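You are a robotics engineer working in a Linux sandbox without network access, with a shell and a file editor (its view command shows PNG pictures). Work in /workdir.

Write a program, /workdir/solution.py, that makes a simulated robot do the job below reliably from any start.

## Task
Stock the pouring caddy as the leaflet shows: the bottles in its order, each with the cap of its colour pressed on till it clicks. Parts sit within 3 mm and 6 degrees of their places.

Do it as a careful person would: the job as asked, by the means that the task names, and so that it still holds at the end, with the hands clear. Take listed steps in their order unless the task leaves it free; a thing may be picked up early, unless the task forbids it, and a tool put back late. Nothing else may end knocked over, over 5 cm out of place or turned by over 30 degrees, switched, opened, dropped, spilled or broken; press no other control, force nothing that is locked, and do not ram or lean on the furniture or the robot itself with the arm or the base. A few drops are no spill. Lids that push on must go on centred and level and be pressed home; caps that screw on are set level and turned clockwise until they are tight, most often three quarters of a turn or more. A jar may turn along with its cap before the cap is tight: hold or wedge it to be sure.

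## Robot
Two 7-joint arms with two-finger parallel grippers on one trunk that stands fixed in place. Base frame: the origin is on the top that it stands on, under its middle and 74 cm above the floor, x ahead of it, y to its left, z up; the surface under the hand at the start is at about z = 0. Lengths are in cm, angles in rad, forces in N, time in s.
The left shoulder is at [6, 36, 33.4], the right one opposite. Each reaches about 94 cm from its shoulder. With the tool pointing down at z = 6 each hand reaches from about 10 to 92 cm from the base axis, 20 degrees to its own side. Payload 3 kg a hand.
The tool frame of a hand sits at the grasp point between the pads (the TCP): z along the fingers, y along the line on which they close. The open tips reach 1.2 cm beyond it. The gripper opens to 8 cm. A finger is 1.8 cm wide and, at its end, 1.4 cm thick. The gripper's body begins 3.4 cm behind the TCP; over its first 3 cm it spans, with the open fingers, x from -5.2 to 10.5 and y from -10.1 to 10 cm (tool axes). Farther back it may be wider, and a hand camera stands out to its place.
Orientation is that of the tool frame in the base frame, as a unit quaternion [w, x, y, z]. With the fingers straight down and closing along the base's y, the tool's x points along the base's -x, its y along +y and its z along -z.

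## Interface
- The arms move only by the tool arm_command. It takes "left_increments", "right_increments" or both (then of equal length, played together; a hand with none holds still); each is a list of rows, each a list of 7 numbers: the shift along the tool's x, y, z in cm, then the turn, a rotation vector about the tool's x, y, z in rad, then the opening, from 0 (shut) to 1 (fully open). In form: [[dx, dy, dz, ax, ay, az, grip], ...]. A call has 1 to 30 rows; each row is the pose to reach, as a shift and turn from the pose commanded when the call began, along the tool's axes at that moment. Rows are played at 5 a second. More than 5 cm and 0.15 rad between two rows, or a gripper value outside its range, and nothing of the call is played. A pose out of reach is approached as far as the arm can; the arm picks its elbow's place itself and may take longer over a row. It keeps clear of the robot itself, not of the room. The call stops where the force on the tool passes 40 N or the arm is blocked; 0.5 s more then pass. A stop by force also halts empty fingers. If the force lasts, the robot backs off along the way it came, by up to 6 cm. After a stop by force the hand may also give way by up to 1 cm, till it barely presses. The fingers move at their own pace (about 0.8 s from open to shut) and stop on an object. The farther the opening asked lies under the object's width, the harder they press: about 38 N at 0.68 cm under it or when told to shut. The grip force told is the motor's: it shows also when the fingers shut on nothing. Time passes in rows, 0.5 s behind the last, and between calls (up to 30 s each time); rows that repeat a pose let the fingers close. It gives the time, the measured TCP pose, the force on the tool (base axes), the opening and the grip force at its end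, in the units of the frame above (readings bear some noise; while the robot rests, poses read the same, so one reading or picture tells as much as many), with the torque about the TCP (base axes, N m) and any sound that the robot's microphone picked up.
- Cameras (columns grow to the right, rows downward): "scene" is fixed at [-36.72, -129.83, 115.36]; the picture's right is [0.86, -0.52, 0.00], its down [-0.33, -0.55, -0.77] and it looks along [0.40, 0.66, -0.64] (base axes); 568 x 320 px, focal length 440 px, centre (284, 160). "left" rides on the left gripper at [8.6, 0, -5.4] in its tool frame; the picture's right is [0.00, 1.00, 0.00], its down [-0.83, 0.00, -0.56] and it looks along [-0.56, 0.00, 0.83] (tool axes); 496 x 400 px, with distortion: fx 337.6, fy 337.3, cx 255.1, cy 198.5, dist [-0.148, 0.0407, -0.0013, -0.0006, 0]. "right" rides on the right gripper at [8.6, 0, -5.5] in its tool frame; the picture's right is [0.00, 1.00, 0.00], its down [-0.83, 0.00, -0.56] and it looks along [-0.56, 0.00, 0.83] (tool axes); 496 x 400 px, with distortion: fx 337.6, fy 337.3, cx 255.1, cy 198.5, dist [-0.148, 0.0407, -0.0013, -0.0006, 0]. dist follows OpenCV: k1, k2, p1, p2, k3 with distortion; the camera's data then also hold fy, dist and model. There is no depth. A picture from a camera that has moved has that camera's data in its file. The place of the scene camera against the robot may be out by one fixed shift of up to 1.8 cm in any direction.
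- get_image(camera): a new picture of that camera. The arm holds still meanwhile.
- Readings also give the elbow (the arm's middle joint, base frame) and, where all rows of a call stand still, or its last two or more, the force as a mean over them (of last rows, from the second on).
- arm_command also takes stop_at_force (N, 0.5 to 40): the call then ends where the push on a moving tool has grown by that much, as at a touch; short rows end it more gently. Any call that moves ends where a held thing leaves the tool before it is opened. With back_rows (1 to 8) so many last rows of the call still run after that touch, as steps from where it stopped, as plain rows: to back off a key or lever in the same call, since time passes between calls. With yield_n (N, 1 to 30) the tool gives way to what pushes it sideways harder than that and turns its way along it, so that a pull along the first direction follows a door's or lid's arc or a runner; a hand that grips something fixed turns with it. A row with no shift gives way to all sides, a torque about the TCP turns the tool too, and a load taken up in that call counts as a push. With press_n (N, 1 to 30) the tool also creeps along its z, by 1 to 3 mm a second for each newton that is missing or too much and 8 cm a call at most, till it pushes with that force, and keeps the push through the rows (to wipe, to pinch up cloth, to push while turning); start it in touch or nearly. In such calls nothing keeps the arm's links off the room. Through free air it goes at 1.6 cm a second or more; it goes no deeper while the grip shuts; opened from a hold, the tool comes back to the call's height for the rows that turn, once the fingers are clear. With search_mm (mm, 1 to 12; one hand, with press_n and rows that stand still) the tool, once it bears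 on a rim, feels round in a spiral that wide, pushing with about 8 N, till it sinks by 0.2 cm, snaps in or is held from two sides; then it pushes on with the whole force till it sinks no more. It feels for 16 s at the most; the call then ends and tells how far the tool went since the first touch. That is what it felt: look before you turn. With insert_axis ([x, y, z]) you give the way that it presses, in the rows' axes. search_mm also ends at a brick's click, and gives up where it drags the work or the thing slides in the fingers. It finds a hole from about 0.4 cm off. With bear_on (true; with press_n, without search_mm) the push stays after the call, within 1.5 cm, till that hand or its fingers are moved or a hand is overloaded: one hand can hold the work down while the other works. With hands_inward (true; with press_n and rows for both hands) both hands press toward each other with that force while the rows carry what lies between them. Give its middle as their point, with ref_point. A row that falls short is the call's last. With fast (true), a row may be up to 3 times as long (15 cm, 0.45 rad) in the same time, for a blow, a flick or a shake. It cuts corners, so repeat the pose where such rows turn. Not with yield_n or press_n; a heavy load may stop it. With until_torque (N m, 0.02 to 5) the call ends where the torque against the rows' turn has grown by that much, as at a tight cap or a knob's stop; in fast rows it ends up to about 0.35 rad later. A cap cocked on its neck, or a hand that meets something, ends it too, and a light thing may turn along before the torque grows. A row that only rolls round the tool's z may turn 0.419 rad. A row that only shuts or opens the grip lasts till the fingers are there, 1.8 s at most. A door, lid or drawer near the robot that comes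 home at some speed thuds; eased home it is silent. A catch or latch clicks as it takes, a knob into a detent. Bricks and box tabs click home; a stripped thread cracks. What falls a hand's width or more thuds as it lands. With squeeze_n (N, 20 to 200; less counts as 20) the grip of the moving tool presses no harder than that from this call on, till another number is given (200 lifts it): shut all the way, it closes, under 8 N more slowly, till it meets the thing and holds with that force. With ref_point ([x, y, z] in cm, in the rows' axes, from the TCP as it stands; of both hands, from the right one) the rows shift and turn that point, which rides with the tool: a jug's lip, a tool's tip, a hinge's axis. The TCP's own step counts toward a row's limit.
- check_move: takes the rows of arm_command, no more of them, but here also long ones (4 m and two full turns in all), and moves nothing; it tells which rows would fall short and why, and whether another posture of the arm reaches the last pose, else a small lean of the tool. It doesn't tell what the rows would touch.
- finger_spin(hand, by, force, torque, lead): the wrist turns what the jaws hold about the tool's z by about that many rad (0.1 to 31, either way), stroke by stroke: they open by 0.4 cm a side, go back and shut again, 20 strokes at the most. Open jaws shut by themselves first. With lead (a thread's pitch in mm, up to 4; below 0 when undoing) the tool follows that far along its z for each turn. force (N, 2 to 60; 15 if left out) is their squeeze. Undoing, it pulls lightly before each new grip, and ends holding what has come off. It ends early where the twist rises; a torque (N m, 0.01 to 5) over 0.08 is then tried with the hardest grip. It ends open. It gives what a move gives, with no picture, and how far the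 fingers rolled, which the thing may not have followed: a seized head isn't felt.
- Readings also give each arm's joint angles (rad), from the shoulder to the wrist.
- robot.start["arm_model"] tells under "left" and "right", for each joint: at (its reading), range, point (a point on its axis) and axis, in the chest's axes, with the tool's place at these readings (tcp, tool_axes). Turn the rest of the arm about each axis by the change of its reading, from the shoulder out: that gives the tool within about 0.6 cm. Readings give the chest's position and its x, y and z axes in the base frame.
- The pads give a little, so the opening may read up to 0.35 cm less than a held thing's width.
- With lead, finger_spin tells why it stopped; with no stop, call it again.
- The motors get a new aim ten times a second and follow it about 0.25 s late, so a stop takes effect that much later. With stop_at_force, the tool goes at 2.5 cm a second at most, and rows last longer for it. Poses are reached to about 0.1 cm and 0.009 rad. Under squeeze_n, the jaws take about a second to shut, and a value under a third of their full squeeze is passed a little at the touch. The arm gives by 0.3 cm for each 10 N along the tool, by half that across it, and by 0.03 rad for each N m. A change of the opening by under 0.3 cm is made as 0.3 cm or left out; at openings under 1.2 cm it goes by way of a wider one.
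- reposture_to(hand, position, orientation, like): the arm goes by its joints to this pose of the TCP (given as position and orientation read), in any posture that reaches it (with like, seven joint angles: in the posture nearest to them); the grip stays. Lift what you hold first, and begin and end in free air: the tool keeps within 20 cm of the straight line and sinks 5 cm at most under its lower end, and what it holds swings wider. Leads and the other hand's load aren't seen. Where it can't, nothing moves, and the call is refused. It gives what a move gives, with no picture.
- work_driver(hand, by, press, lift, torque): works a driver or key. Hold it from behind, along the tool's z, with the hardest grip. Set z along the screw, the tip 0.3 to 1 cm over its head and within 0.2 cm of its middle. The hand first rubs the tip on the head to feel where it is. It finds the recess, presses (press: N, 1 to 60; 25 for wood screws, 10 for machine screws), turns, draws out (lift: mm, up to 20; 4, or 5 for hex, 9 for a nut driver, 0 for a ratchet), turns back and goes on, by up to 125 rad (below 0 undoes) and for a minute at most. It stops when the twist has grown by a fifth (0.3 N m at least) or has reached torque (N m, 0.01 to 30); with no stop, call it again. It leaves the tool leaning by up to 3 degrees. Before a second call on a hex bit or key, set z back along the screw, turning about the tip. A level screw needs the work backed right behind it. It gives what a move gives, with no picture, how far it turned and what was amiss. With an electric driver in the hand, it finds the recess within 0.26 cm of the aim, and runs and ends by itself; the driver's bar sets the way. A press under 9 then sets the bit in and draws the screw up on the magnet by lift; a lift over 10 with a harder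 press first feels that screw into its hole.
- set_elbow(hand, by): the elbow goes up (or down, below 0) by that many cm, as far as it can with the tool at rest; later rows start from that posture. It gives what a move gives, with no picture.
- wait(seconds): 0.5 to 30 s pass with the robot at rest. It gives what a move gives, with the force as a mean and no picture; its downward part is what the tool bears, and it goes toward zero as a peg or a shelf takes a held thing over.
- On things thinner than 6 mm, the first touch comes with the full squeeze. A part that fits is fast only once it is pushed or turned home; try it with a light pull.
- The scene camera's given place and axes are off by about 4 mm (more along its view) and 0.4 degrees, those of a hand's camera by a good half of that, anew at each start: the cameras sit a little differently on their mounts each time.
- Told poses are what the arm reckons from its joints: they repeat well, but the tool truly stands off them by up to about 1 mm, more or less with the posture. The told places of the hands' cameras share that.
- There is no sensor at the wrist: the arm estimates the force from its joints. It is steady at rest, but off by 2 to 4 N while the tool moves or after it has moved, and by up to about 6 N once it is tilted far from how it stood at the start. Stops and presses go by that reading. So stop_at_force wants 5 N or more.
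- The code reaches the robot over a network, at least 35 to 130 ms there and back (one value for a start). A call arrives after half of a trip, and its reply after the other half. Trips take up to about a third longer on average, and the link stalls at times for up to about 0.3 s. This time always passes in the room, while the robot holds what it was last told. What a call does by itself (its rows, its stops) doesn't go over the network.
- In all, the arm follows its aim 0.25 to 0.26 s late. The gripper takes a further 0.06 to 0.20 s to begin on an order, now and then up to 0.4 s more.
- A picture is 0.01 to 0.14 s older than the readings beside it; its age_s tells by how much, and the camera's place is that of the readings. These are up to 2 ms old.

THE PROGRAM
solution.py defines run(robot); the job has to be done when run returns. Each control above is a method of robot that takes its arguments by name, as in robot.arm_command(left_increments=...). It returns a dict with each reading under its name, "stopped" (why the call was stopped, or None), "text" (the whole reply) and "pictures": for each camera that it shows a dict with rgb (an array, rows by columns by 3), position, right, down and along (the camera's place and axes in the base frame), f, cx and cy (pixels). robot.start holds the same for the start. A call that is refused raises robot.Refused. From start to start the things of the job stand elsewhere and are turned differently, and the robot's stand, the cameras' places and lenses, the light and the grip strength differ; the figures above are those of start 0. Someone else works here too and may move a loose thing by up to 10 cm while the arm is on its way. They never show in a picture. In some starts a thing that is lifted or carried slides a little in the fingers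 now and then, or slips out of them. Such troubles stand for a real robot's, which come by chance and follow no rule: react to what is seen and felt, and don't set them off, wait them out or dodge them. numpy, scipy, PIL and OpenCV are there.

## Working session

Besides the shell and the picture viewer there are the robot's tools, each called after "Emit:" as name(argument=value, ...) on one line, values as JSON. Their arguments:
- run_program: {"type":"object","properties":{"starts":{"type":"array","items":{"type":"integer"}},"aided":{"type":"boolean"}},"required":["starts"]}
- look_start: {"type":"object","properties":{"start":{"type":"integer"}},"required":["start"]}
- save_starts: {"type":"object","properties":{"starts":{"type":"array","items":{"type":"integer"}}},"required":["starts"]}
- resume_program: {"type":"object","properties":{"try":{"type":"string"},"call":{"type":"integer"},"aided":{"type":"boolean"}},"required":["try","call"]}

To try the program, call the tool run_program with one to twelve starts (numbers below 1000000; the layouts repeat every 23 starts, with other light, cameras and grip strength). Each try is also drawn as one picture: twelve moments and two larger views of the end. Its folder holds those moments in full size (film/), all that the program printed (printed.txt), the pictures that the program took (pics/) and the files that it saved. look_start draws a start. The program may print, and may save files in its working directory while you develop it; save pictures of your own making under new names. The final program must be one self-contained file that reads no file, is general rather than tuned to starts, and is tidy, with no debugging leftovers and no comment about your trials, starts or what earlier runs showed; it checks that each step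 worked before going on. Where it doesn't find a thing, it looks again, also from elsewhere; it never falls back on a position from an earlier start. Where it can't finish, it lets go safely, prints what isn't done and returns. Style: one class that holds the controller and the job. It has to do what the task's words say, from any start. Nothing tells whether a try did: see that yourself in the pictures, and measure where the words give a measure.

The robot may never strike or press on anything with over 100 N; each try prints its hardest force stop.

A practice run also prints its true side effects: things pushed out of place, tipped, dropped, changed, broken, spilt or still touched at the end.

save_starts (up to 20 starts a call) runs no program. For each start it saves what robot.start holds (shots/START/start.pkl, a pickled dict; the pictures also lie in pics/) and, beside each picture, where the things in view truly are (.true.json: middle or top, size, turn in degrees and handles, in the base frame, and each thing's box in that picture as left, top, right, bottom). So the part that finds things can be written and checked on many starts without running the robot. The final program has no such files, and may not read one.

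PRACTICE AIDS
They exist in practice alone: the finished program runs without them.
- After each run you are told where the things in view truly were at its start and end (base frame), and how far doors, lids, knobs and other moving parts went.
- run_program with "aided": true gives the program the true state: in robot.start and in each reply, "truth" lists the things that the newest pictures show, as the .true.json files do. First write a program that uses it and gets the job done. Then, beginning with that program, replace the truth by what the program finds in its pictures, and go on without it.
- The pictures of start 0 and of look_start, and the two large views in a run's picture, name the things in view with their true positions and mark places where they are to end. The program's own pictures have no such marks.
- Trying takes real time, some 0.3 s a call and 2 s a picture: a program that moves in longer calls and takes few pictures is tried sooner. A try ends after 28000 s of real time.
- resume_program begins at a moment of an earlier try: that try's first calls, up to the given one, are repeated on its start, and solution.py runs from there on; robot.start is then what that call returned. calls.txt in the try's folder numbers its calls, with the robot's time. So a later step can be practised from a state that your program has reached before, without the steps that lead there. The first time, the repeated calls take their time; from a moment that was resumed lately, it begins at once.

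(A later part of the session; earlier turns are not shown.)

```bash
cd /workdir; cat src/80_job.py
```

```text
    # ---- the job

    def is_ready(self, thing):
        """Tells if what the thing belongs in or on is in its own place."""
        return thing.host.pose is not None and (thing.host is self.caddy or thing.host in self.done)

    def is_seated(self, thing):
        """Tells if the thing was last seen in its seat."""
        if thing.pose is None or thing.base is not thing.host or thing.shape is CAP:
            return False
        off = inverse(thing.goal) @ thing.pose
        return norm(off[:3, 3]) < 0.35 and lean(off) < 0.09

    def recover(self):
        """Gets the hands clear of the table after a setback."""
        for hand in HANDS:
            if self.carries(hand):
                with suppress(Setback):
                    self.check_load()
            if not self.load and self.opening[hand] == 0:
                self.set_fingers(hand, max(self.read(hand, "finger_gap") + 0.8, 1.3))
            self.rise(hand)
            if not self.load and self.opening[hand] < FULL_GAP:
                self.set_fingers(hand, FULL_GAP)

    def check_seat(self, thing, pictures):
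        """Counts the thing as done if the pictures show it in its seat; else it is stuck or lost."""
        is_seen = self.note(thing, self.sight_seated(thing, pictures), thing.host)
        if is_seen and self.is_seated(thing):
            self.done.add(thing)
            self.move(thing, thing.goal)
        else:
            self.done.discard(thing)
            self.move(thing, thing.pose if is_seen else None)

    def step(self, thing):
        """Takes the thing one move nearer to its seat."""
        self.find_lost(thing)
        if not self.load and thing in self.unfaced:
            self.face(thing)
        if self.is_seated(thing):
            self.done.add(thing)
            return
        if not self.load:
            self.take(thing)
        hand, is_due = self.load.hand, self.load.thing is thing
        self.deliver(thing)
        if is_due and thing.base and thing not in self.done:
            self.move(thing, None)
            picture = self.picture(hand)
            self.review(picture, self.caddy)
            self.check_seat(thing, [picture])

    def put_in(self, thing):
        """Works on a thing until it is in its seat, cannot be found or has been tried often enough."""
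        self.setbacks = 0
        for _ in range(ATTEMPTS):
            try:
                self.step(thing)
            except Setback as setback:
                print(f"{thing}: {setback}")
                self.setbacks, self.misses = self.setbacks + 1, self.misses + 1
                self.recover()
            if thing in self.done or {thing, self.caddy} & self.given_up:
                break
        if self.load:
            self.let_go()

    def inspect(self):
        """Checks that all that has been put in the caddy is still in its seat; a cap has been checked by its click."""
        if pictures := self.caddy.pose is not None and self.look_round(self.caddy.middle[:2], 38):
            self.note(self.caddy, sight(self.caddy, pictures, self.solids(self.caddy), sliding(self.caddy, 0.3)))
            for thing in self.stock:
                if thing in self.done and thing.shape is not CAP and self.is_ready(thing):
                    self.check_seat(thing, pictures)

    def start_up(self):
        """Lifts both hands and draws them back from whatever stands ahead."""
        for hand in HANDS:
            self.calibrate(hand, self.robot.start["pictures"][hand])
            pose = self.tool(hand)
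            pose[2, 3] = max(pose[2, 3], 39)
            self.glide(hand, pose)
            pose[0, 3] = min(pose[0, 3], 44)
            self.glide(hand, pose)

    def work(self):
        try:
            self.start_up()
            self.survey()
            for _ in range(PASSES):
                self.given_up.clear()
                for thing in self.stock:
                    if thing not in self.done and (thing.host is self.caddy or thing.host in self.done):
                        self.put_in(thing)
                self.inspect()
                if self.done == set(self.stock):
                    break
            for hand in HANDS:
                self.park(hand, self.parks(hand)[0])
        except Setback as setback:
            print(f"Stopped: {setback}")
            if self.load:
                self.let_go()
        for thing in self.stock:
            if thing not in self.done:
                print(f"Not done: the {thing} is not in its place.")


def run(robot):
    CaddyStocker(robot).work()
```

```bash
cd /workdir; cat src/10_geometry.py src/20_arms.py
```

```text
"""Stocks the pouring caddy as its leaflet shows.

Lengths are in cm, angles in rad, forces in N. A pose is a 4 x 4 matrix. The file has four
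layers: rigid motions and solids, the arms' geometry, the kit's shapes with the vision that
fits them to pictures, and the class that drives the robot through the job.
"""
import heapq
import itertools
from collections import defaultdict, namedtuple
from contextlib import suppress
from dataclasses import dataclass, field, replace
from functools import cached_property, lru_cache

import cv2
import numpy as np
from scipy import ndimage
from scipy.spatial.transform import Rotation

# ------------------------------------------------------------------ rigid motions and solids

UP = np.array([0.0, 0.0, 1.0])


def shift(x=0.0, y=0.0, z=0.0):
    pose = np.eye(4)
    pose[:3, 3] = x, y, z
    return pose


def shifts(vectors):
    """The poses of an array of shifts."""
    poses = np.tile(np.eye(4), np.shape(vectors)[:-1] + (1, 1))
    poses[..., :3, 3] = vectors
    return poses


def turn(axis, angle):
    """A turn about "x", "y" or "z"; an array of angles gives an array of poses."""
    i, j = {"x": (1, 2), "y": (2, 0), "z": (0, 1)}[axis]
    pose = np.tile(np.eye(4), np.shape(angle) + (1, 1))
    pose[..., i, i] = pose[..., j, j] = np.cos(angle)
    pose[..., j, i] = np.sin(angle)
    pose[..., i, j] = -np.sin(angle)
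    return pose


def motion(six):
    """The pose of a shift and a rotation vector; rows of them give an array of poses."""
    six = np.array(six, float)
    pose = shifts(six[..., :3])
    pose[..., :3, :3] = Rotation.from_rotvec(six[..., 3:]).as_matrix()
    return pose


def six_of(pose):
    return np.r_[pose[:3, 3], Rotation.from_matrix(pose[:3, :3]).as_rotvec()]


def inverse(pose):
    return np.linalg.inv(pose)


def carry(pose, points):
    """Points moved by a pose, or by each of an array of poses."""
    return np.asarray(points, float) @ np.swapaxes(pose[..., :3, :3], -1, -2) + pose[..., None, :3, 3]


def norm(vectors):
    return np.linalg.norm(vectors, axis=-1)


def unit(vectors):
    return vectors / np.maximum(norm(vectors), 1e-9)[..., None]


def around(count):
    return np.arange(count) * 2 * np.pi / count


def heading(vector):
    return np.arctan2(vector[1], vector[0])


def lean(pose):
    """The angle between a pose's z and the vertical."""
    return np.arccos(np.clip(pose[..., 2, 2], -1, 1))


# A box, or a cylinder about its z, grown all round by pad.
Solid = namedtuple("Solid", "pose half round pad", defaults=(False, 0.0))


def box(low, high, pose=np.eye(4)):
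    low, high = np.array(low, float), np.array(high, float)
    return Solid(pose @ shift(*(low + high) / 2), (high - low) / 2)


def drum(radius, low, high, pose=np.eye(4)):
    return box((-radius, -radius, low), (radius, radius, high), pose)._replace(round=True)


def floor_at(level):
    return box((-200, -200, -50), (200, 200, level))


def balls(spheres):
    return [Solid(shift(*sphere[:3]), np.zeros(3), False, sphere[3]) for sphere in spheres]


def sphere_gap(centres, radii, others, other_radii):
    """For each row the least gap between two sets of spheres."""
    squares = (centres ** 2).sum(2)[:, :, None] + (others ** 2).sum(2)[:, None] - 2 * centres @ np.swapaxes(others, 1, 2)
    return (np.sqrt(np.abs(squares)) - radii[:, None] - other_radii).min((1, 2), initial=Solids.FAR)


class Solids:
    """A set of solids that answers distance and line-of-sight questions."""
    FAR = 5.0

    def __init__(self, solids):
        poses, self.half, self.round, self.pad = (np.array(column) for column in zip(*solids))
        self.axes, self.middle = poses[:, :3, :3], poses[:, :3, 3]
        self.bound = norm(self.half) + self.pad

    def room(self, centres, radii):
        """The least gap to the solids, up to FAR, for each row of spheres."""
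        if centres.size > 40000 and len(centres) > 1:
            return np.concatenate([self.room(half, radii) for half in np.array_split(centres, 2)])
        points = centres.reshape(-1, 3)
        radii = np.broadcast_to(radii, centres.shape[:-1]).ravel()
        apart = (points ** 2).sum(1)[:, None] + (self.middle ** 2).sum(1) - 2 * points @ self.middle.T
        i, j = np.nonzero(apart < (radii[:, None] + self.bound + self.FAR) ** 2)
        local = np.abs(np.einsum("nab,na->nb", self.axes[j], points[i] - self.middle[j]))
        out = local - self.half[j]
        is_round = self.round[j]
        out[is_round, 0] = norm(local[is_round, :2]) - self.half[j[is_round], 0]
        out[is_round, 1] = -99.0
        gaps = norm(np.maximum(out, 0)) + np.minimum(out.max(1), 0) - self.pad[j] - radii[i]
        least = np.full(len(centres), self.FAR)
        np.minimum.at(least, i // centres.shape[1], gaps)
        return least

    def hide(self, eye, points, grow=0.0):
        """Which points the solids hide from the eye."""
        rays = points - eye
        to_middle = self.middle - eye
        along = np.clip(rays @ to_middle.T / (rays ** 2).sum(1)[:, None], 0, 1)
        miss = (to_middle ** 2).sum(1) - 2 * along * (rays @ to_middle.T) + along ** 2 * (rays ** 2).sum(1)[:, None]
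        i, j = np.nonzero(miss < (self.bound + grow) ** 2)
        start = np.einsum("nab,na->nb", self.axes[j], -to_middle[j])
        way = np.einsum("nab,na->nb", self.axes[j], rays[i]) + 1e-9
        half = self.half[j] + (self.pad[j] + grow)[:, None]
        ends = np.sort([(-half - start) / way, (half - start) / way], axis=0)
        enter, leave = np.maximum(ends[0].max(1), 0), np.minimum(ends[1].min(1), 1)
        nearest = np.clip(-(start * way)[:, :2].sum(1) / (way[:, :2] ** 2).sum(1), enter, leave)
        off_axis = norm(start[:, :2] + nearest[:, None] * way[:, :2])
        hit = (enter < leave) & (~self.round[j] | (off_axis < half[:, 0]))
        return np.bincount(i[hit], minlength=len(points)) > 0


# ---------------------------------------------------------------------------------- the arms

HANDS = ("left", "right")
OTHER = {"left": "right", "right": "left"}
ARM_FOOT = {"left": shift(6, 36, 0.1), "right": shift(6, -36, 0.1)}
# Each link's frame in that of the link before, and how joint readings map to their turns.
LINK_STEPS = [shift(*offset) @ turn("x", twist * np.pi / 2) for offset, twist in (
    ((0, 0, 33.3), 0), ((0, 0, 0), -1), ((0, -31.6, 0), 1), ((8.25, 0, 0), 1),
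    ((-8.25, 38.4, 0), -1), ((0, 0, 0), 1), ((8.8, 0, 0), 1))]
JOINT_SIGN = {"left": np.array([-1, 1, -1, -1, -1, -1, -1]), "right": np.array([1, 1, 1, -1, 1, -1, 1])}
JOINT_ZERO = {"left": np.pi * np.array([0, 0, 0, 0, 0, 1, -0.25]), "right": np.pi * np.array([0, 0, 0, 0, 0, 1, 0.25])}
TOOL_STEP = {"left": shift(z=20.72) @ turn("z", 1.25 * np.pi), "right": shift(z=20.72) @ turn("z", 0.75 * np.pi)}
JOINT_LOW = np.array([-2.86, -1.72, -2.86, 0.45, -2.86, -0.57, -3.64])
JOINT_HIGH = np.array([2.86, 1.72, 2.86, 3.03, 2.86, 2.45, 2.07])
# Out of the way, pointing sideways, with the shoulder's housing set along x or along y.
PARKS = np.array([[-1.3, -0.1, 0, 1.9, 0, 1.3, -0.8], [0, -0.2, -1.4, 1.9, 0, 1.3, -0.8]])
DRAWN_IN = np.array([0, -0.25, 0, 2.3, 0, 1.2, 0])  # The hand is high and near, whichever way the arm points.
DOWN = turn("y", np.pi)
CAMERA = shift(8.57, 0, -5.54) @ turn("y", -0.5974) @ turn("z", np.pi / 2)
FULL_GAP = 8.0


def beads(start, end, radius, count):
    return [(*point, radius) for point in np.linspace(start, end, count)]


LINK_SPHERES = {
    1: [(0, 0, -15.9, 5.5), (0, 0, -11.2, 4.9), (0, -1.1, -6.4, 4.8), (0, -3.2, -2.1, 5.7), (0, -8, 1.5, 5.7), (0, -3, 0, 5.6)],
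    2: [(0, -1.7, 7.5, 6.1), (0, -3.4, 4.4, 6.0), (0, -7, 1.9, 5.8)] + beads((0, -11, 0), (0, -19, 0), 5.8, 3),
    3: beads((0, 0, -12), (0, 0, -8), 5.8, 2) + beads((3, 2, -4), (8.25, 6, 0), 5.8, 3),
    4: beads((0, 0, 6), (-5, 4, 2), 5.8, 3) + beads((-8.25, 8, 0), (-8.25, 12, 0), 5.8, 2),
    5: (beads((0, 0, -26), (0, 2, -20), 5.8, 3) + beads((0, 6, -16), (0, 6.3, -13), 4.2, 2)
        + beads((0, 6, -8.9), (0, 7.4, -4.6), 3.4, 2) + [(0, 4, 0, 5.1), (0, 8.1, 0.6, 4.8)]),
    6: [(-1.7, -1.2, 0.9, 5.2), (5, 0, 0, 5.3)] + beads((9, -2.9, 0), (8.4, 4.4, 0), 4.6, 3)}
HAND_SPHERES = np.array(
    beads((0, 0, -13.3), (0, 0, -16), 4.6, 2) + beads((0, -6.8, -12.7), (0, 6.8, -12.7), 2.2, 5)
    + [bead for z in (-5.8, -8.0, -10.0) for bead in beads((0, -8, z), (0, 8, z), 2.3, 9)]
    + [bead for x in (-1.1, 1.1) for bead in beads((x, -9.2, -4.45), (x, 9.2, -4.45), 1.05, 13)]
    + [bead for y in (-0.9, 0.9) for bead in beads((-4.3, y, -5.2), (-4.3, y, -7.4), 1.15, 3)]
    + beads((3.5, 0, -9.1), (7.2, 0, -7.6), 0.9, 3) + [(9.2, 0, -6.6, 2.1)])
FINGER_SPHERES = np.array(
    [(x, y, z, 0.48) for x in (-0.45, 0.45) for y in (0.48, 0.95) for z in (0.72, -0.05)]
    + [(x, 0.7, 1.1, 0.1) for x in (-0.8, 0.8)]
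    + [(x, y, z, r) for x in (-0.4, 0.4) for y, z, r in ((1.4, -1.0, 0.6), (1.9, -1.9, 0.7))] + [(0, 1.8, -2.8, 1.0)])
# The arms' feet and columns, and the camera mast between them.
TRUNK = [solid for foot in ARM_FOOT.values() for solid in (
    drum(7.3, 0, 4, foot), drum(6.1, 0, 20, foot),
    box((-15.5, -9.5, 0), (1, 9.5, 1.5), foot), box((-14, -7.5, 0), (0, 7.5, 11), foot))] + [
    drum(4.9, 0, 8), box((-11, -2.8, 8), (7.5, 2.8, 11.2)), box((-45, -2.5, 11), (2.5, 2.5, 110))]
# The robot will not bring a hand or a link within this berth of its other links, or of a zone round each foot.
BERTH = 1.75
FOOT_ZONES = [drum(8.9, 0, 14.1, foot)._replace(pad=BERTH) for foot in ARM_FOOT.values()]


def link_frames(hand, postures):
    """For each posture the frames of the seven links (1 to 7) and of the tool (8)."""
    angles = np.atleast_2d(postures) * JOINT_SIGN[hand] + JOINT_ZERO[hand]
    turns = turn("z", angles)
    frames = [np.broadcast_to(ARM_FOOT[hand], (len(angles), 4, 4))]
    for joint, step in enumerate(LINK_STEPS):
        frames.append(frames[-1] @ step @ turns[:, joint])
    return np.stack(frames + [frames[-1] @ TOOL_STEP[hand]], axis=1)


def tool_at(hand, posture):
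    return link_frames(hand, posture)[0, 8]


def link_spheres(frames, links):
    spheres = [np.array(LINK_SPHERES[link]) for link in links]
    centres = [carry(frames[:, link], own[:, :3]) for link, own in zip(links, spheres)]
    return np.concatenate(centres, axis=1), np.concatenate(spheres)[:, 3]


def finger_spheres(gap):
    finger = FINGER_SPHERES + (0, gap / 2, 0, 0)
    return np.vstack([finger, finger * (1, -1, 1, 1)])


def hand_spheres(gap):
    return np.vstack([HAND_SPHERES, finger_spheres(gap)])


def arm_solids(hand, posture, ahead=1.2):
    """The links, and the gripper as a box that ends so far ahead of the TCP."""
    frames = link_frames(hand, posture)
    centres, radii = link_spheres(frames, LINK_SPHERES)
    return balls(np.c_[centres[0], radii]) + [box((-5.3, -10.3, -18), (11, 10.3, ahead), frames[0, 8])]


def finger_solids(tool, gap):
    return [box(low, high, tool @ turn("z", side) @ shift(y=gap / 2)) for side in (0, np.pi) for low, high in (
        ((-0.9, 0, -0.55), (0.9, 1.4, 1.2)), ((-1, 0.7, -1.6), (1, 2.3, -0.55)), ((-1.05, 0, -3.4), (1.05, 2.7, -1.6)))]


def outer_room(frames, spheres, solids):
    """For each posture the gap from the arm, with a margin, and from the tool's spheres to the solids."""
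    return np.minimum(solids.room(*link_spheres(frames, range(2, 7))) - 0.8, solids.room(carry(frames[:, 8], spheres[:, :3]), spheres[:, 3]))


def inner_room(frames, spheres, zones):
    """For each posture the gap beyond the berth from the arm to itself and to the zones; a load needs no berth."""
    bare = len(HAND_SPHERES) + 2 * len(FINGER_SPHERES)
    (upper, upper_radii), (wrist, wrist_radii) = link_spheres(frames, (1, 2)), link_spheres(frames, (5, 6))
    gripper, radii = carry(frames[:, 8], spheres[:, :3]), spheres[:, 3] + BERTH * (np.arange(len(spheres)) < bare)
    far, far_radii = np.hstack([wrist[:, 3:], gripper]), np.r_[wrist_radii[3:] + BERTH, radii]
    return np.min([sphere_gap(far, far_radii, upper, upper_radii), sphere_gap(gripper[:, 7:], spheres[7:, 3], wrist[:, :5], wrist_radii[:5]),
                   zones.room(gripper[:, :bare], spheres[:bare, 3]), zones.room(*link_spheres(frames, range(3, 7)))], axis=0)


def arm_room(hand, postures, spheres, solids, zones=None):
    """For each posture the room to spare; that toward the robot's own berth counts double, since it does no harm to meet it."""
    frames = link_frames(hand, postures)
    return np.minimum(outer_room(frames, spheres, solids), 2 * inner_room(frames, spheres, zones) if zones else np.inf)


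def limit_room(postures):
    return np.minimum(postures - JOINT_LOW, JOINT_HIGH - postures)


def solve_postures(hand, tools, steps=65):
    """The postures that reach each tool pose, sampled over the last joint: (postures, pose index)."""
    last = np.linspace(-2.8, 2.8, steps)
    wrist = (tools @ inverse(TOOL_STEP[hand]))[:, None] @ inverse(LINK_STEPS[6] @ turn("z", last))
    index, last = np.repeat(np.arange(len(tools)), steps), np.tile(last, len(tools))
    wrist = wrist.reshape(-1, 4, 4)
    shoulder = np.einsum("nab,na->nb", wrist[:, :3, :3], (ARM_FOOT[hand] @ LINK_STEPS[0])[:3, 3] - wrist[:, :3, 3])
    upper, fore = np.hypot(31.6, 8.25), np.hypot(38.4, 8.25)
    with np.errstate(invalid="ignore"):
        elbow = (np.arccos((upper ** 2 + fore ** 2 - norm(shoulder) ** 2) / (2 * upper * fore))
                 - np.pi - np.arctan(8.25 / 31.6) - np.arctan(8.25 / 38.4))
        across = 8.25 - 8.25 * np.cos(elbow) - 31.6 * np.sin(elbow)
        along = 8.25 * np.sin(elbow) - 31.6 * np.cos(elbow) - 38.4
        roll = np.arcsin(shoulder[:, 2] / across)
    real = np.isfinite(roll)
    index, last, wrist, shoulder, elbow, across, along, roll = (
        values[real] for values in (index, last, wrist, shoulder, elbow, across, along, roll))
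    found = []
    for fifth in (roll, np.pi - roll):
        sixth = np.arctan2(along, across * np.cos(fifth)) - np.arctan2(shoulder[:, 1], shoulder[:, 0])
        chain = LINK_STEPS[3] @ turn("z", elbow) @ LINK_STEPS[4] @ turn("z", fifth) @ LINK_STEPS[5] @ turn("z", sixth)
        axes = wrist[:, :3, :3] @ np.swapaxes(chain[:, :3, :3], 1, 2)
        for side in (1, -1):
            found.append(np.c_[np.arctan2(side * axes[:, 1, 2], side * axes[:, 0, 2]), side * lean(axes),
                               np.arctan2(side * axes[:, 2, 1], -side * axes[:, 2, 0]), elbow, fifth, sixth, last])
    middle = (JOINT_LOW + JOINT_HIGH) / 2
    postures = ((np.vstack(found) - JOINT_ZERO[hand]) * JOINT_SIGN[hand] - middle + np.pi) % (2 * np.pi) - np.pi + middle
    allowed = limit_room(postures).min(1) > 0.04
    return postures[allowed], np.tile(index, 4)[allowed]


def posture_cost(postures, start):
    """Low for postures that are near the start, far from the limits and not contorted."""
    return (0.5 * np.abs(postures - start).max(-1) + 1.5 * np.exp(-limit_room(postures) / 0.12).sum(-1)
            + np.abs(postures) @ (0.05, 0.1, 0.25, 0, 0.15, 0, 0))


def follow(hand, postures, legs):
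    """For each posture those through which the tool reaches its pose of each leg in turn, and how many legs it can follow."""
    path, sound = [], []
    for goals in legs:
        for _ in range(2):
            frames = link_frames(hand, postures)
            tools = frames[:, 8]
            error = np.c_[(goals - tools)[:, :3, 3] / 100, np.cross(tools[:, :3, :3], goals[:, :3, :3], axis=1).sum(2) / 2]
            axes = frames[:, 1:8, :3, 2] * JOINT_SIGN[hand][:, None]
            levers = np.dstack([np.cross(axes, tools[:, None, :3, 3] - frames[:, 1:8, :3, 3]) / 100, axes])
            step = (levers @ np.linalg.solve(np.swapaxes(levers, 1, 2) @ levers + 1e-4 * np.eye(6), error[..., None]))[..., 0]
            postures = postures + step
        path.append(postures)
        sound.append((np.abs(step).max(1) < 0.02) & (limit_room(postures).min(1) > 0.03))
    return np.stack(path, axis=1), np.cumprod(sound, axis=0).sum(0)
```

```bash
cd /workdir; cat src/40_vision.py
```

```text
# ------------------------------------------------------------------------------------ vision

# A tone is (log red/green, log blue/green, log brightness), taken against the table's own tone.
WOOD = np.array([0.17, -0.29, 5.1])
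# Glossy things mirror the table, so each colour lies on a ray from it: the ray's end, where on it
# the colour sets in, and its range of brightness.
COLOURS = {
    "green": ((-0.43, -0.20), 0.35, (-2, 2)), "red": ((0.78, 0.18), 0.30, (-2, 2)),
    "yellow": ((-0.03, -0.75), 0.35, (-0.9, 2)), "purple": ((0.08, 0.82), 0.45, (-2, 2)),
    "orange": ((0.12, -0.30), 0.45, (-0.9, 2)), "blue": ((-0.52, 0.58), 0.55, (-2, 2)),
    "pink": ((0.36, 0.52), 0.45, (-2, 2)), "sky": ((-0.38, 0.43), 0.68, (-2, 2)),
    "teal": ((-0.64, 0.21), 0.40, (-2, 2)), "white": ((-0.15, 0.24), 0.55, (-0.6, 2)),
    "black": ((-0.14, 0.30), 0.55, (-3, -0.5)), "brown": ((0.02, 0.17), 0.40, (-3, -0.2))}
MUTED = ("white", "black", "brown")
# Woods lie in a patch round a tone instead.
WOODS = {"wood": ((0, 0), 0.12, -0.9), "birch": ((0.04, -0.02), 0.16, -1.2)}
CELL = 0.4  # Side of a cell in maps of the table.
CLEAR_AHEAD, CLEAR_ASIDE = 49, 102  # Where nothing has been seen, furniture is assumed from this far on.
TRUST = 0.35  # What edges count without the colour, for a thing that is expected there.
Fit = namedtuple("Fit", "score pose")


def tones_of(rgb):
    logs = np.log(rgb + 10)
    return np.stack([logs[..., 0] - logs[..., 1], logs[..., 2] - logs[..., 1], logs.mean(-1)], axis=-1)


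def ramp(values, middle, width):
    return np.clip((values - middle) / width + 0.5, 0, 1)


def likeness(tones, colour):
    """How much tones are like a colour, from 0 to 1."""
    if colour in WOODS:
        middle, width, darkest = WOODS[colour]
        return ramp(-norm(tones[..., :2] - middle), -width, 0.06) * ramp(tones[..., 2], darkest, 0.3)
    end, onset, (darkest, lightest) = COLOURS[colour]
    length = np.hypot(*end)
    along = (tones[..., 0] * end[0] + tones[..., 1] * end[1]) / length
    aside = (tones[..., 0] * end[1] - tones[..., 1] * end[0]) / length
    like = ramp(along / length, onset, 0.25) * ramp(0.06 + 0.17 * along - np.abs(aside), 0, 0.08)
    if colour in MUTED:
        like *= ramp(-along, -length - 0.14, 0.08)
    return like * ramp(tones[..., 2], darkest, 0.2) * ramp(-tones[..., 2], -lightest, 0.2)


def sample(image, pixels):
    flat = pixels.reshape(-1, 2).astype(np.float32)
    rows = np.resize(flat, (len(flat) // 512 + 1, 512, 2))
    values = cv2.remap(image, rows, None, cv2.INTER_LINEAR, borderMode=cv2.BORDER_REPLICATE)
    return values.reshape(-1, *image.shape[2:])[:len(flat)].reshape(pixels.shape[:-1] + image.shape[2:])


@dataclass(eq=False)
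class Picture:
    """A hand camera's picture, with the tool's pose and the parts of the robot that may hide things."""
    data: dict
    hand: str
    tool: np.ndarray
    mount: np.ndarray
    robot: list
    wood: np.ndarray = field(default_factory=WOOD.copy)

    @property
    def eye(self):
        return (self.tool @ self.mount)[:3, 3]

    @cached_property
    def rgb(self):
        return cv2.GaussianBlur(np.asarray(self.data["rgb"], np.float32), (0, 0), 0.6)

    def project(self, points):
        x, y, depth = carry(inverse(self.tool @ self.mount), points).T
        x, y = (np.clip(value / np.maximum(depth, 1e-3), -3, 3) for value in (x, y))
        k1, k2, p1, p2, k3 = self.data["dist"]
        r2 = x * x + y * y
        gain = 1 + r2 * (k1 + r2 * (k2 + r2 * k3)) + 2 * (p1 * y + p2 * x)
        return np.c_[(x * gain + p2 * r2) * self.data["f"] + self.data["cx"], (y * gain + p1 * r2) * self.data["fy"] + self.data["cy"]]

    def shows(self, points, solids=(), alike=()):
        """Which points are in the frame, not hidden by the robot or by the solids, and not in front of those alike in colour."""
        pixels = self.project(points)
        shown = ((pixels > 3) & (pixels < np.array(np.shape(self.data["rgb"])[1::-1]) - 4)).all(1)
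        for hiders, grow, beyond in ((self.robot, 0.15, 0), (solids, -0.07, 0), (alike, 0.1, 1)):
            if len(hiders) and shown.any():
                shown[shown] = ~Solids(hiders).hide(self.eye, points[shown] + beyond * (points[shown] - self.eye), grow)
        return shown

    def tones(self, points):
        return tones_of(sample(self.rgb, self.project(points))) - self.wood

    def balance(self, solids):
        """Measures the table's tone in this picture's light."""
        points = table_grid((0, self.eye[1] - 40), (46, self.eye[1] + 40), 1.0).reshape(-1, 3)
        tones = self.tones(points[self.shows(points, solids)]) + self.wood
        for width in (0.16, 0.12, 0.08):
            near = tones[norm(tones[:, :2] - self.wood[:2]) < width]
            if len(near) > 60:
                self.wood = np.median(near[near[:, 2] > np.percentile(near[:, 2], 80) - 0.35], axis=0)


def disc(size):
    return cv2.getStructuringElement(cv2.MORPH_ELLIPSE, (size, size))


def table_grid(low, high, cell=CELL):
    return np.stack(np.meshgrid(np.arange(low[0], high[0], cell), np.arange(low[1], high[1], cell), 0.0, indexing="ij"), -1)[:, :, 0]


def outline(picture, thing, solids):
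    """Where the thing's edges should be seen: points, their outward normals in the picture, their parts."""
    eye = carry(inverse(thing.pose), [picture.eye])[0]
    pieces = []
    for index, part in enumerate(thing.shape.parts):
        ahead = unit(np.clip(eye, part.points.min(0), part.points.max(0)) - eye)
        right = unit(np.cross(ahead, (0.31, 0.53, 0.79)))
        rays = (part.points - eye) @ np.c_[right, np.cross(ahead, right), ahead]
        hull = cv2.convexHull(np.float32(1000 * rays[:, :2] / rays[:, 2:]), returnPoints=False).ravel()
        corners = part.points[np.r_[hull, hull[0]]]
        sides = np.diff(corners, axis=0)
        run = np.r_[0, np.cumsum(norm(np.cross(sides, unit(corners[:-1] + sides / 2 - eye))))]
        step = max(3 * norm(part.points.mean(0) - eye) / picture.data["f"], run[-1] / 130)
        places = np.interp(np.arange(step / 2, run[-1], step), run, np.arange(len(run)))
        side = places.astype(int)
        pieces.append((corners[side] + sides[side] * (places - side)[:, None], unit(sides[side]), np.full(len(side), index)))
    points, tangents, parts = (np.concatenate(column) for column in zip(*pieces))
    points, tangents = carry(thing.pose, points), tangents @ thing.pose[:3, :3].T
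    shown = picture.shows(points, list(solids) + thing.solids)
    points, tangents = points[shown], tangents[shown]
    along = unit(picture.project(points + 0.01 * tangents) - picture.project(points))
    return points, np.c_[along[:, 1], -along[:, 0]], parts[shown]


def edge_profiles(picture, thing, points, normals, parts, span):
    """Along each normal, pixel by pixel: how much the picture has the wanted edge, and its exact offset."""
    offsets = np.arange(-span - 5, span + 6)
    pixels = picture.project(points)[:, None] + offsets[:, None] * normals[:, None]
    sideways = np.c_[-normals[:, 1], normals[:, 0]][:, None]
    rgb = sum(sample(picture.rgb, pixels + step * sideways) for step in (-1.3, 0, 1.3)) / 3
    change = np.gradient(rgb, axis=1)
    slope = norm(change)
    before, here, after = slope[:, 4:-6], slope[:, 5:-5], slope[:, 6:-4]
    strength = here / (rgb[:, 5:-5].mean(-1) + 40)
    scores = strength ** 2 / (strength ** 2 + 0.04 ** 2) * (0.8 + 0.2 * np.tanh(strength / 0.2)) * (here >= before) * (here > after)
    for index, part in enumerate(thing.shape.parts):
        own = parts == index
        if part.light:
            scores[own] *= np.where(change[own, 5:-5].sum(-1) * part.light < 0, 1, 0.2)
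        if part.colour:
            like = likeness(tones_of(rgb[own]) - picture.wood, thing.colour if part.colour == "own" else part.colour)
            inside, outside = np.maximum(like[:, 1:-9], like[:, 3:-7]), like[:, 8:-2]
            scores[own] *= (0.3 + 0.7 * inside) * (1 - 0.7 * outside)
    return scores, offsets[5:-5] + 0.5 * (before - after) / np.minimum(before - 2 * here + after, -1e-6)


def fit(thing, pictures, solids, spread, axes=np.eye(4)):
    """The pose in which the thing's edges match the pictures best, and how well, from 0 to 1.

    spread tells how far the present pose may be off: shifts along and turns about the axes,
    which pass through the thing's middle unless they are given with an origin of their own.
    """
    pivot = axes if axes[:3, 3].any() else shift(*thing.middle) @ axes
    spread, start, moved = np.array(spread, float), thing.pose, np.zeros(6)
    for first in (True, False, False):
        thing = replace(thing, pose=pivot @ motion(moved * spread) @ inverse(pivot) @ start)
        nudges = [pivot @ motion(step) @ inverse(pivot) for step in 1e-3 * np.diag(spread)]
        seen = [(picture, *outline(picture, thing, solids)) for picture in pictures if picture.shows(thing.probes).any()]
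        seen = [view for view in seen if len(view[1]) > 10]
        if not seen:
            return Fit(0.0, start)
        jacobian = np.vstack([np.transpose([((picture.project(carry(nudge, points)) - picture.project(points)) * normals).sum(1) * 1e3
                                            for nudge in nudges]) for picture, points, normals, _ in seen])
        span = int(np.clip(2.5 * norm(jacobian).max(), 5, 40)) if first else 5
        scores, offsets = (np.vstack(column) for column in zip(*(edge_profiles(view[0], thing, *view[1:], span) for view in seen)))
        rows, step = np.arange(len(scores)), np.zeros(6)
        if first:
            guesses = np.random.default_rng(0).normal(size=(1200, 6)) * np.linspace(0, 1.5, 1200)[:, None] * (spread > 0)
            blurred = ndimage.grey_dilation(scores, structure=-0.9 / (1 + span / 4) * np.abs(np.arange(-span // 3, span // 3 + 1))[None])
            columns = np.clip(np.rint(guesses @ jacobian.T).astype(int) + span, 0, 2 * span)
            step = guesses[np.argmax(blurred[rows, columns].mean(1) - 0.004 * norm(guesses) ** 2)]
        for width in (2.5, 2.0, 1.5, 1.2, 1.0):
            pull = scores * np.exp(-0.5 * ((offsets - (jacobian @ step)[:, None]) / width) ** 2)
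            weights, targets = pull.max(1), offsets[rows, pull.argmax(1)]
            weighted = jacobian.T * weights / 1.5 ** 2
            step = np.linalg.solve(weighted @ jacobian + np.eye(6), weighted @ targets - moved)
        moved = moved + step
    return Fit(weights.sum() / (len(weights) + 5), pivot @ motion(moved * spread) @ inverse(pivot) @ start)


def sight(thing, pictures, solids, spread, axes=np.eye(4), trust=0.0):
    """Like fit, with a score that also counts how well the thing's colour fills its outline, or else only by the share trust."""
    found = fit(thing, pictures, solids, spread, axes)
    probes = carry(found.pose, thing.shape.probes)
    fill = np.concatenate([likeness(picture.tones(probes), thing.colour)[picture.shows(probes, solids)] for picture in pictures])
    return found._replace(score=found.score * (trust + (1 - trust) * fill.sum() / (len(fill) + 1)))


def best_of(sightings):
    return max(sightings, key=lambda sighting: sighting.score, default=Fit(0.0, None))


def clearest(expected, *others):
    """The expected sighting, unless another is clearly better."""
    best = best_of(others)
    return best if best.score > 1.25 * expected.score + 0.02 else expected


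def sliding(thing, reach):
    """The spread of a thing that may have slid and turned on a level surface."""
    is_round = thing.shape.spins == ROUND and abs(thing.pose[2, 2]) > 0.9
    return reach, reach, 0, 0, 0, 0 if is_round else reach / (0.4 + 0.6 * thing.shape.radius)


def tumbling(thing, reach):
    """The spread of a thing that may have moved in any way, and its axes."""
    roll = 0 if thing.shape.spins == ROUND else reach / (0.4 + 0.6 * norm(thing.shape.points[:, :2]).max())
    swing = reach / (0.4 + 0.6 * thing.shape.radius)
    return (reach, reach, reach * (0.6 + 0.25 * thing.shape.radius), swing, swing, roll), thing.pose @ shift(*thing.shape.middle)


@lru_cache(40)
def colour_mask(picture, colour):
    """How like the colour each pixel is; birch, which has the table's tone, must also stand out as a light strip."""
    tones = np.float32(tones_of(picture.rgb) - picture.wood)
    mask = likeness(tones, colour)
    if colour == "birch":
        mask *= ramp(cv2.morphologyEx(cv2.medianBlur(tones[..., 2], 5), cv2.MORPH_TOPHAT, disc(25)), 0.10, 0.14)
    return np.float32(mask)


def colour_map(pictures, colour, grid, height, solids, alike=(), views=1):
    """How like the colour the pictures show the grid's points, raised to a height: less in too few views, nan in none."""
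    points = grid + height * UP
    coarse = points[::2, ::2].reshape(-1, 3)
    total, seen = np.zeros((2, *grid.shape[:2]), np.float32)
    for picture in pictures:
        shown = picture.shows(coarse, solids, alike).reshape(points[::2, ::2].shape[:2])
        shown = shown.repeat(2, 0).repeat(2, 1)[:grid.shape[0], :grid.shape[1]]
        if shown.any():
            total[shown] += sample(colour_mask(picture, colour), picture.project(points[shown]))
            seen += shown
    return total / np.where(seen, np.maximum(seen, views), np.nan)


def best_footprints(votes, grid, corners, angles, count):
    """The poses on the grid in which a footprint has most votes inside it and fewest around it."""
    size = int(norm(corners[:, :2]).max() / CELL) + 4
    scores = []
    for angle in angles:
        cells = carry(turn("z", angle), corners)[:, 1::-1] / CELL + size
        inside = cv2.fillConvexPoly(np.zeros((2 * size + 1,) * 2, np.float32), cv2.convexHull(np.int32(cells * 16)), 1, shift=4)
        ring = cv2.dilate(inside, np.ones((7, 7))) - cv2.dilate(inside, np.ones((3, 3)))
        scores.append(cv2.filter2D(np.nan_to_num(votes), -1, inside / inside.sum() - ring / ring.sum(), borderType=cv2.BORDER_CONSTANT))
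    best, angle = np.max(scores, axis=0), np.take(angles, np.argmax(scores, axis=0))
    peaks = np.argwhere((best == ndimage.maximum_filter(best, 9)) & (best > max(0.08, 0.4 * best.max())))
    return [shift(*grid[i, j]) @ turn("z", angle[i, j]) for i, j in sorted(peaks.tolist(), key=lambda peak: -best[tuple(peak)])[:count]]


def likely_poses(thing, rest, pictures, grid, solids, alike, count):
    """The poses of that rest in which the pictures have the thing's colour."""
    corners = carry(rest, thing.shape.points)
    votes = colour_map(pictures, thing.colour, grid, corners[:, 2].min() + min(np.ptp(corners[:, 2]) / 2, 4), solids, alike)
    steps = 1 if thing.shape.spins == ROUND and abs(rest[2, 2]) > 0.9 else int(6 + thing.shape.radius)
    flips = around(1 if thing.shape.spins > 1 and rest[2, 2] > 0.9 or thing.shape is CAP else 2)
    return [pose @ turn("z", flip) @ rest for pose in best_footprints(votes, grid, corners, around(steps) / 2, count) for flip in flips]


def misfit(shape, poses, solids):
    """For each pose how far a thing of that shape floats or is sunk; the solids have holes, so sinking into them counts less."""
    points = carry(poses, shape.skin)
    over_table, over_solids = points[..., 2].min(1), Solids(solids).room(points, np.zeros(1))
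    return np.max([np.minimum(over_table, over_solids), -over_table, -0.3 * over_solids], axis=0)


def tumbled_poses(thing, pictures, grid, solids, alike):
    """Poses of any kind in which the pictures have the thing's colour: random tries, of which the best of each place breed."""
    shape, rng = thing.shape, np.random.default_rng(0)
    heights = np.arange(0.15, 13, CELL)
    cloud = np.nan_to_num(np.dstack([colour_map(pictures, thing.colour, grid, height, solids, alike, 2.5) for height in heights]))
    origin = grid[0, 0] + heights[0] * UP
    seeds = origin + CELL * np.argwhere(cloud >= 0.6 * ndimage.uniform_filter(cloud, (3, 3, 1)).max())
    body = np.vstack([part.points for part in shape.parts if part.colour != "white"])
    centre, half = (body.max(0) + body.min(0)) / 2, np.ptp(body, axis=0) / 2
    rim = body[rng.permutation(len(body))[:40]] - centre
    inner, outer = np.vstack([rim * (1 - 0.25 / half.clip(0.3)), shape.probes[:30] - centre]), rim * (1 + 0.6 / half)

    def colour_at(points):
        return ndimage.map_coordinates(cloud, ((carry(poses, points) - origin) / CELL).T, order=1, mode="nearest").mean(0)

    poses = motion(np.c_[seeds[rng.integers(len(seeds), size=12000)], Rotation.random(12000, rng).as_rotvec()])
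    for step in (1.0, 0.7, 0.5, 0.3, 0.2, 0):
        costs = 0.5 * colour_at(outer) - colour_at(inner)
        poses, costs = poses[np.argsort(costs)[:2000]], np.sort(costs)[:2000]
        poses = poses[np.argsort(costs + 0.1 * misfit(shape, poses @ shift(*-centre), solids))]
        places = np.c_[poses[:, :3, 3] / (2 + shape.radius), 1.2 * poses[:, :3, 2] * np.sign(poses[:, :1, 2])]
        poses = poses[np.sort(np.unique(np.rint(places), axis=0, return_index=True)[1])[:100]]
        if step:
            nudges = rng.normal(size=(40, 6)) * np.linspace(0, step, 40)[:, None] * np.repeat((1, 1.5 / shape.radius), 3)
            poses = (poses @ motion(nudges)[:, None]).reshape(-1, 4, 4)
    return [pose @ flip @ shift(*-centre) for pose in poses[:14] for flip in (UPRIGHT, ON_HEAD)]


def laid_down(shape, pose):
    """The nearest pose in which a thing of that shape rests on a level surface."""
    turns = turn("z", around(720)) if shape.spins == ROUND else shape.turns
    ups = (np.array(shape.lies)[:, None] @ turns)[..., 2, :3].reshape(-1, 3) @ pose[:3, :3].T
    best, middle = np.argmax(ups[:, 2]), carry(pose, [shape.middle])[0]
    righting = motion(np.r_[middle, unit(np.cross(ups[best], UP)) * np.arccos(min(ups[best, 2], 1))]) @ shift(*-middle)
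    pose = righting @ pose @ inverse(turns[best % len(turns)])
    return shift(z=min(SURFACES - carry(pose, shape.points)[:, 2].min(), key=abs)) @ pose


def apart(shape, pose, other):
    """How far a thing's outline in one pose is from that in the other."""
    return norm(carry(pose, shape.points)[:, None] - carry(other, shape.points)).min(1).max()


def sight_fallen(thing, pictures, grid, solids, alike, doubted):
    """The best sighting of a thing that may lie anywhere on the grid in any way; the doubted poses count less."""
    shape, rng = thing.shape, np.random.default_rng(0)

    def judge(pose, reach, is_level=False):
        guess = replace(thing, pose=pose)
        score, pose = fit(guess, pictures, solids, *((sliding(guess, reach),) if is_level else tumbling(guess, reach)))
        probes = carry(pose, shape.probes)
        shown = np.array([picture.shows(probes, solids, alike) for picture in pictures])
        fill = np.sum(shown * [sample(colour_mask(picture, thing.colour), picture.project(probes)) for picture in pictures])
        score *= fill / max(shown.sum(), 1.8 * len(probes)) * shown.mean(1).max()
        score *= 0.7 ** sum(apart(shape, pose, other) < 1 for other in doubted)
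        return Fit(score / (1 + (misfit(shape, pose[None], solids)[0] / 0.8) ** 2), pose)

    pool = [judge(pose, 0.4) for pose in tumbled_poses(thing, pictures, grid, solids, alike)]
    pool += [judge(pose, 0.6, True) for rest in shape.rests for level in SURFACES
             for pose in likely_poses(thing, shift(z=level) @ rest, pictures, grid, solids, alike, 2)]
    for reach in (0.6, 0.5, 0.4, 0.3, 0.15):
        leaders = []
        for _, pose in sorted(pool, key=lambda sighting: -sighting.score):
            if len(leaders) < 12 * reach and all(apart(shape, pose, leader) > 1.2 for leader in leaders):
                leaders.append(pose)
        for pose in leaders:
            spread, axes = tumbling(replace(thing, pose=pose), reach)
            nudges = motion(rng.normal(size=(5, 6)) * spread * np.linspace(0, 2, 5)[:, None])
            pool += [judge(laid_down(shape, pose), reach, True)] + [judge(nudged, reach) for nudged in axes @ nudges @ inverse(axes) @ pose]
    score, pose = best_of(pool)
    level = best_of(judge(laid_down(shape, pose), reach, True) for reach in (0.15, 0.4))
    return Fit(score, level.pose if level.score > np.interp(apart(shape, pose, level.pose), (0.5, 2), (0.6, 1)) * score else pose)


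def openness(picture, thing, solids):
    """Above 0 if the picture has a mouth where the thing's should be, below if it has a closed face; 0 if it does not show that side."""
    _, rim, inside, shade = thing.shape.mouth
    points = carry(thing.pose, np.vstack([rim, inside]))
    if unit(picture.eye - points.mean(0)) @ unit(points.mean(0) - thing.middle) < 0.35 or picture.shows(points, solids).mean() < 0.9:
        return 0.0
    brightness = picture.tones(points)[:, 2]
    return np.percentile(brightness[:len(rim)], 30) - np.median(brightness[len(rim):]) - shade


def sides(right, left):
    """Solids for what may stand beside the stretch of table that has been seen."""
    return [box((CLEAR_AHEAD, left, 0), (200, 200, 200)), box((-100, max(left + 15, CLEAR_ASIDE), 0), (200, 200, 200)),
            box((CLEAR_AHEAD, -200, 0), (200, right, 200)), box((-100, -200, 0), (200, min(right - 15, -CLEAR_ASIDE), 200))]


def chart_table(pictures, grid, solids):
    """From where the table's wood shows: its free cells, and solids for the walls and for strange things."""
    wood = colour_map(pictures, "wood", grid, 0, [solid._replace(pad=1.5) for solid in solids])
    speck = disc(9)
    low, high = np.percentile(grid[ndimage.binary_opening(wood > 0.5, speck)], (0.05, 99.95), axis=0)
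    table = ((grid >= low) & (grid <= high)).all(-1)
    labels, count = ndimage.label(ndimage.binary_opening(table & (wood < 0.5), speck))
    room = [box((high[0], -200, 0), (200, 200, 200)), *sides(low[1], high[1])]
    for label in range(1, count + 1):
        middle, size, degrees = cv2.minAreaRect(np.float32(grid[labels == label][:, :2]))
        if (labels == label).sum() * CELL ** 2 > 15:
            room.append(Solid(shift(*middle, 3) @ turn("z", np.radians(degrees)), np.array([*size, 6]) / 2, False, 0.7))
    return table & np.isfinite(wood) & (labels == 0), room
```

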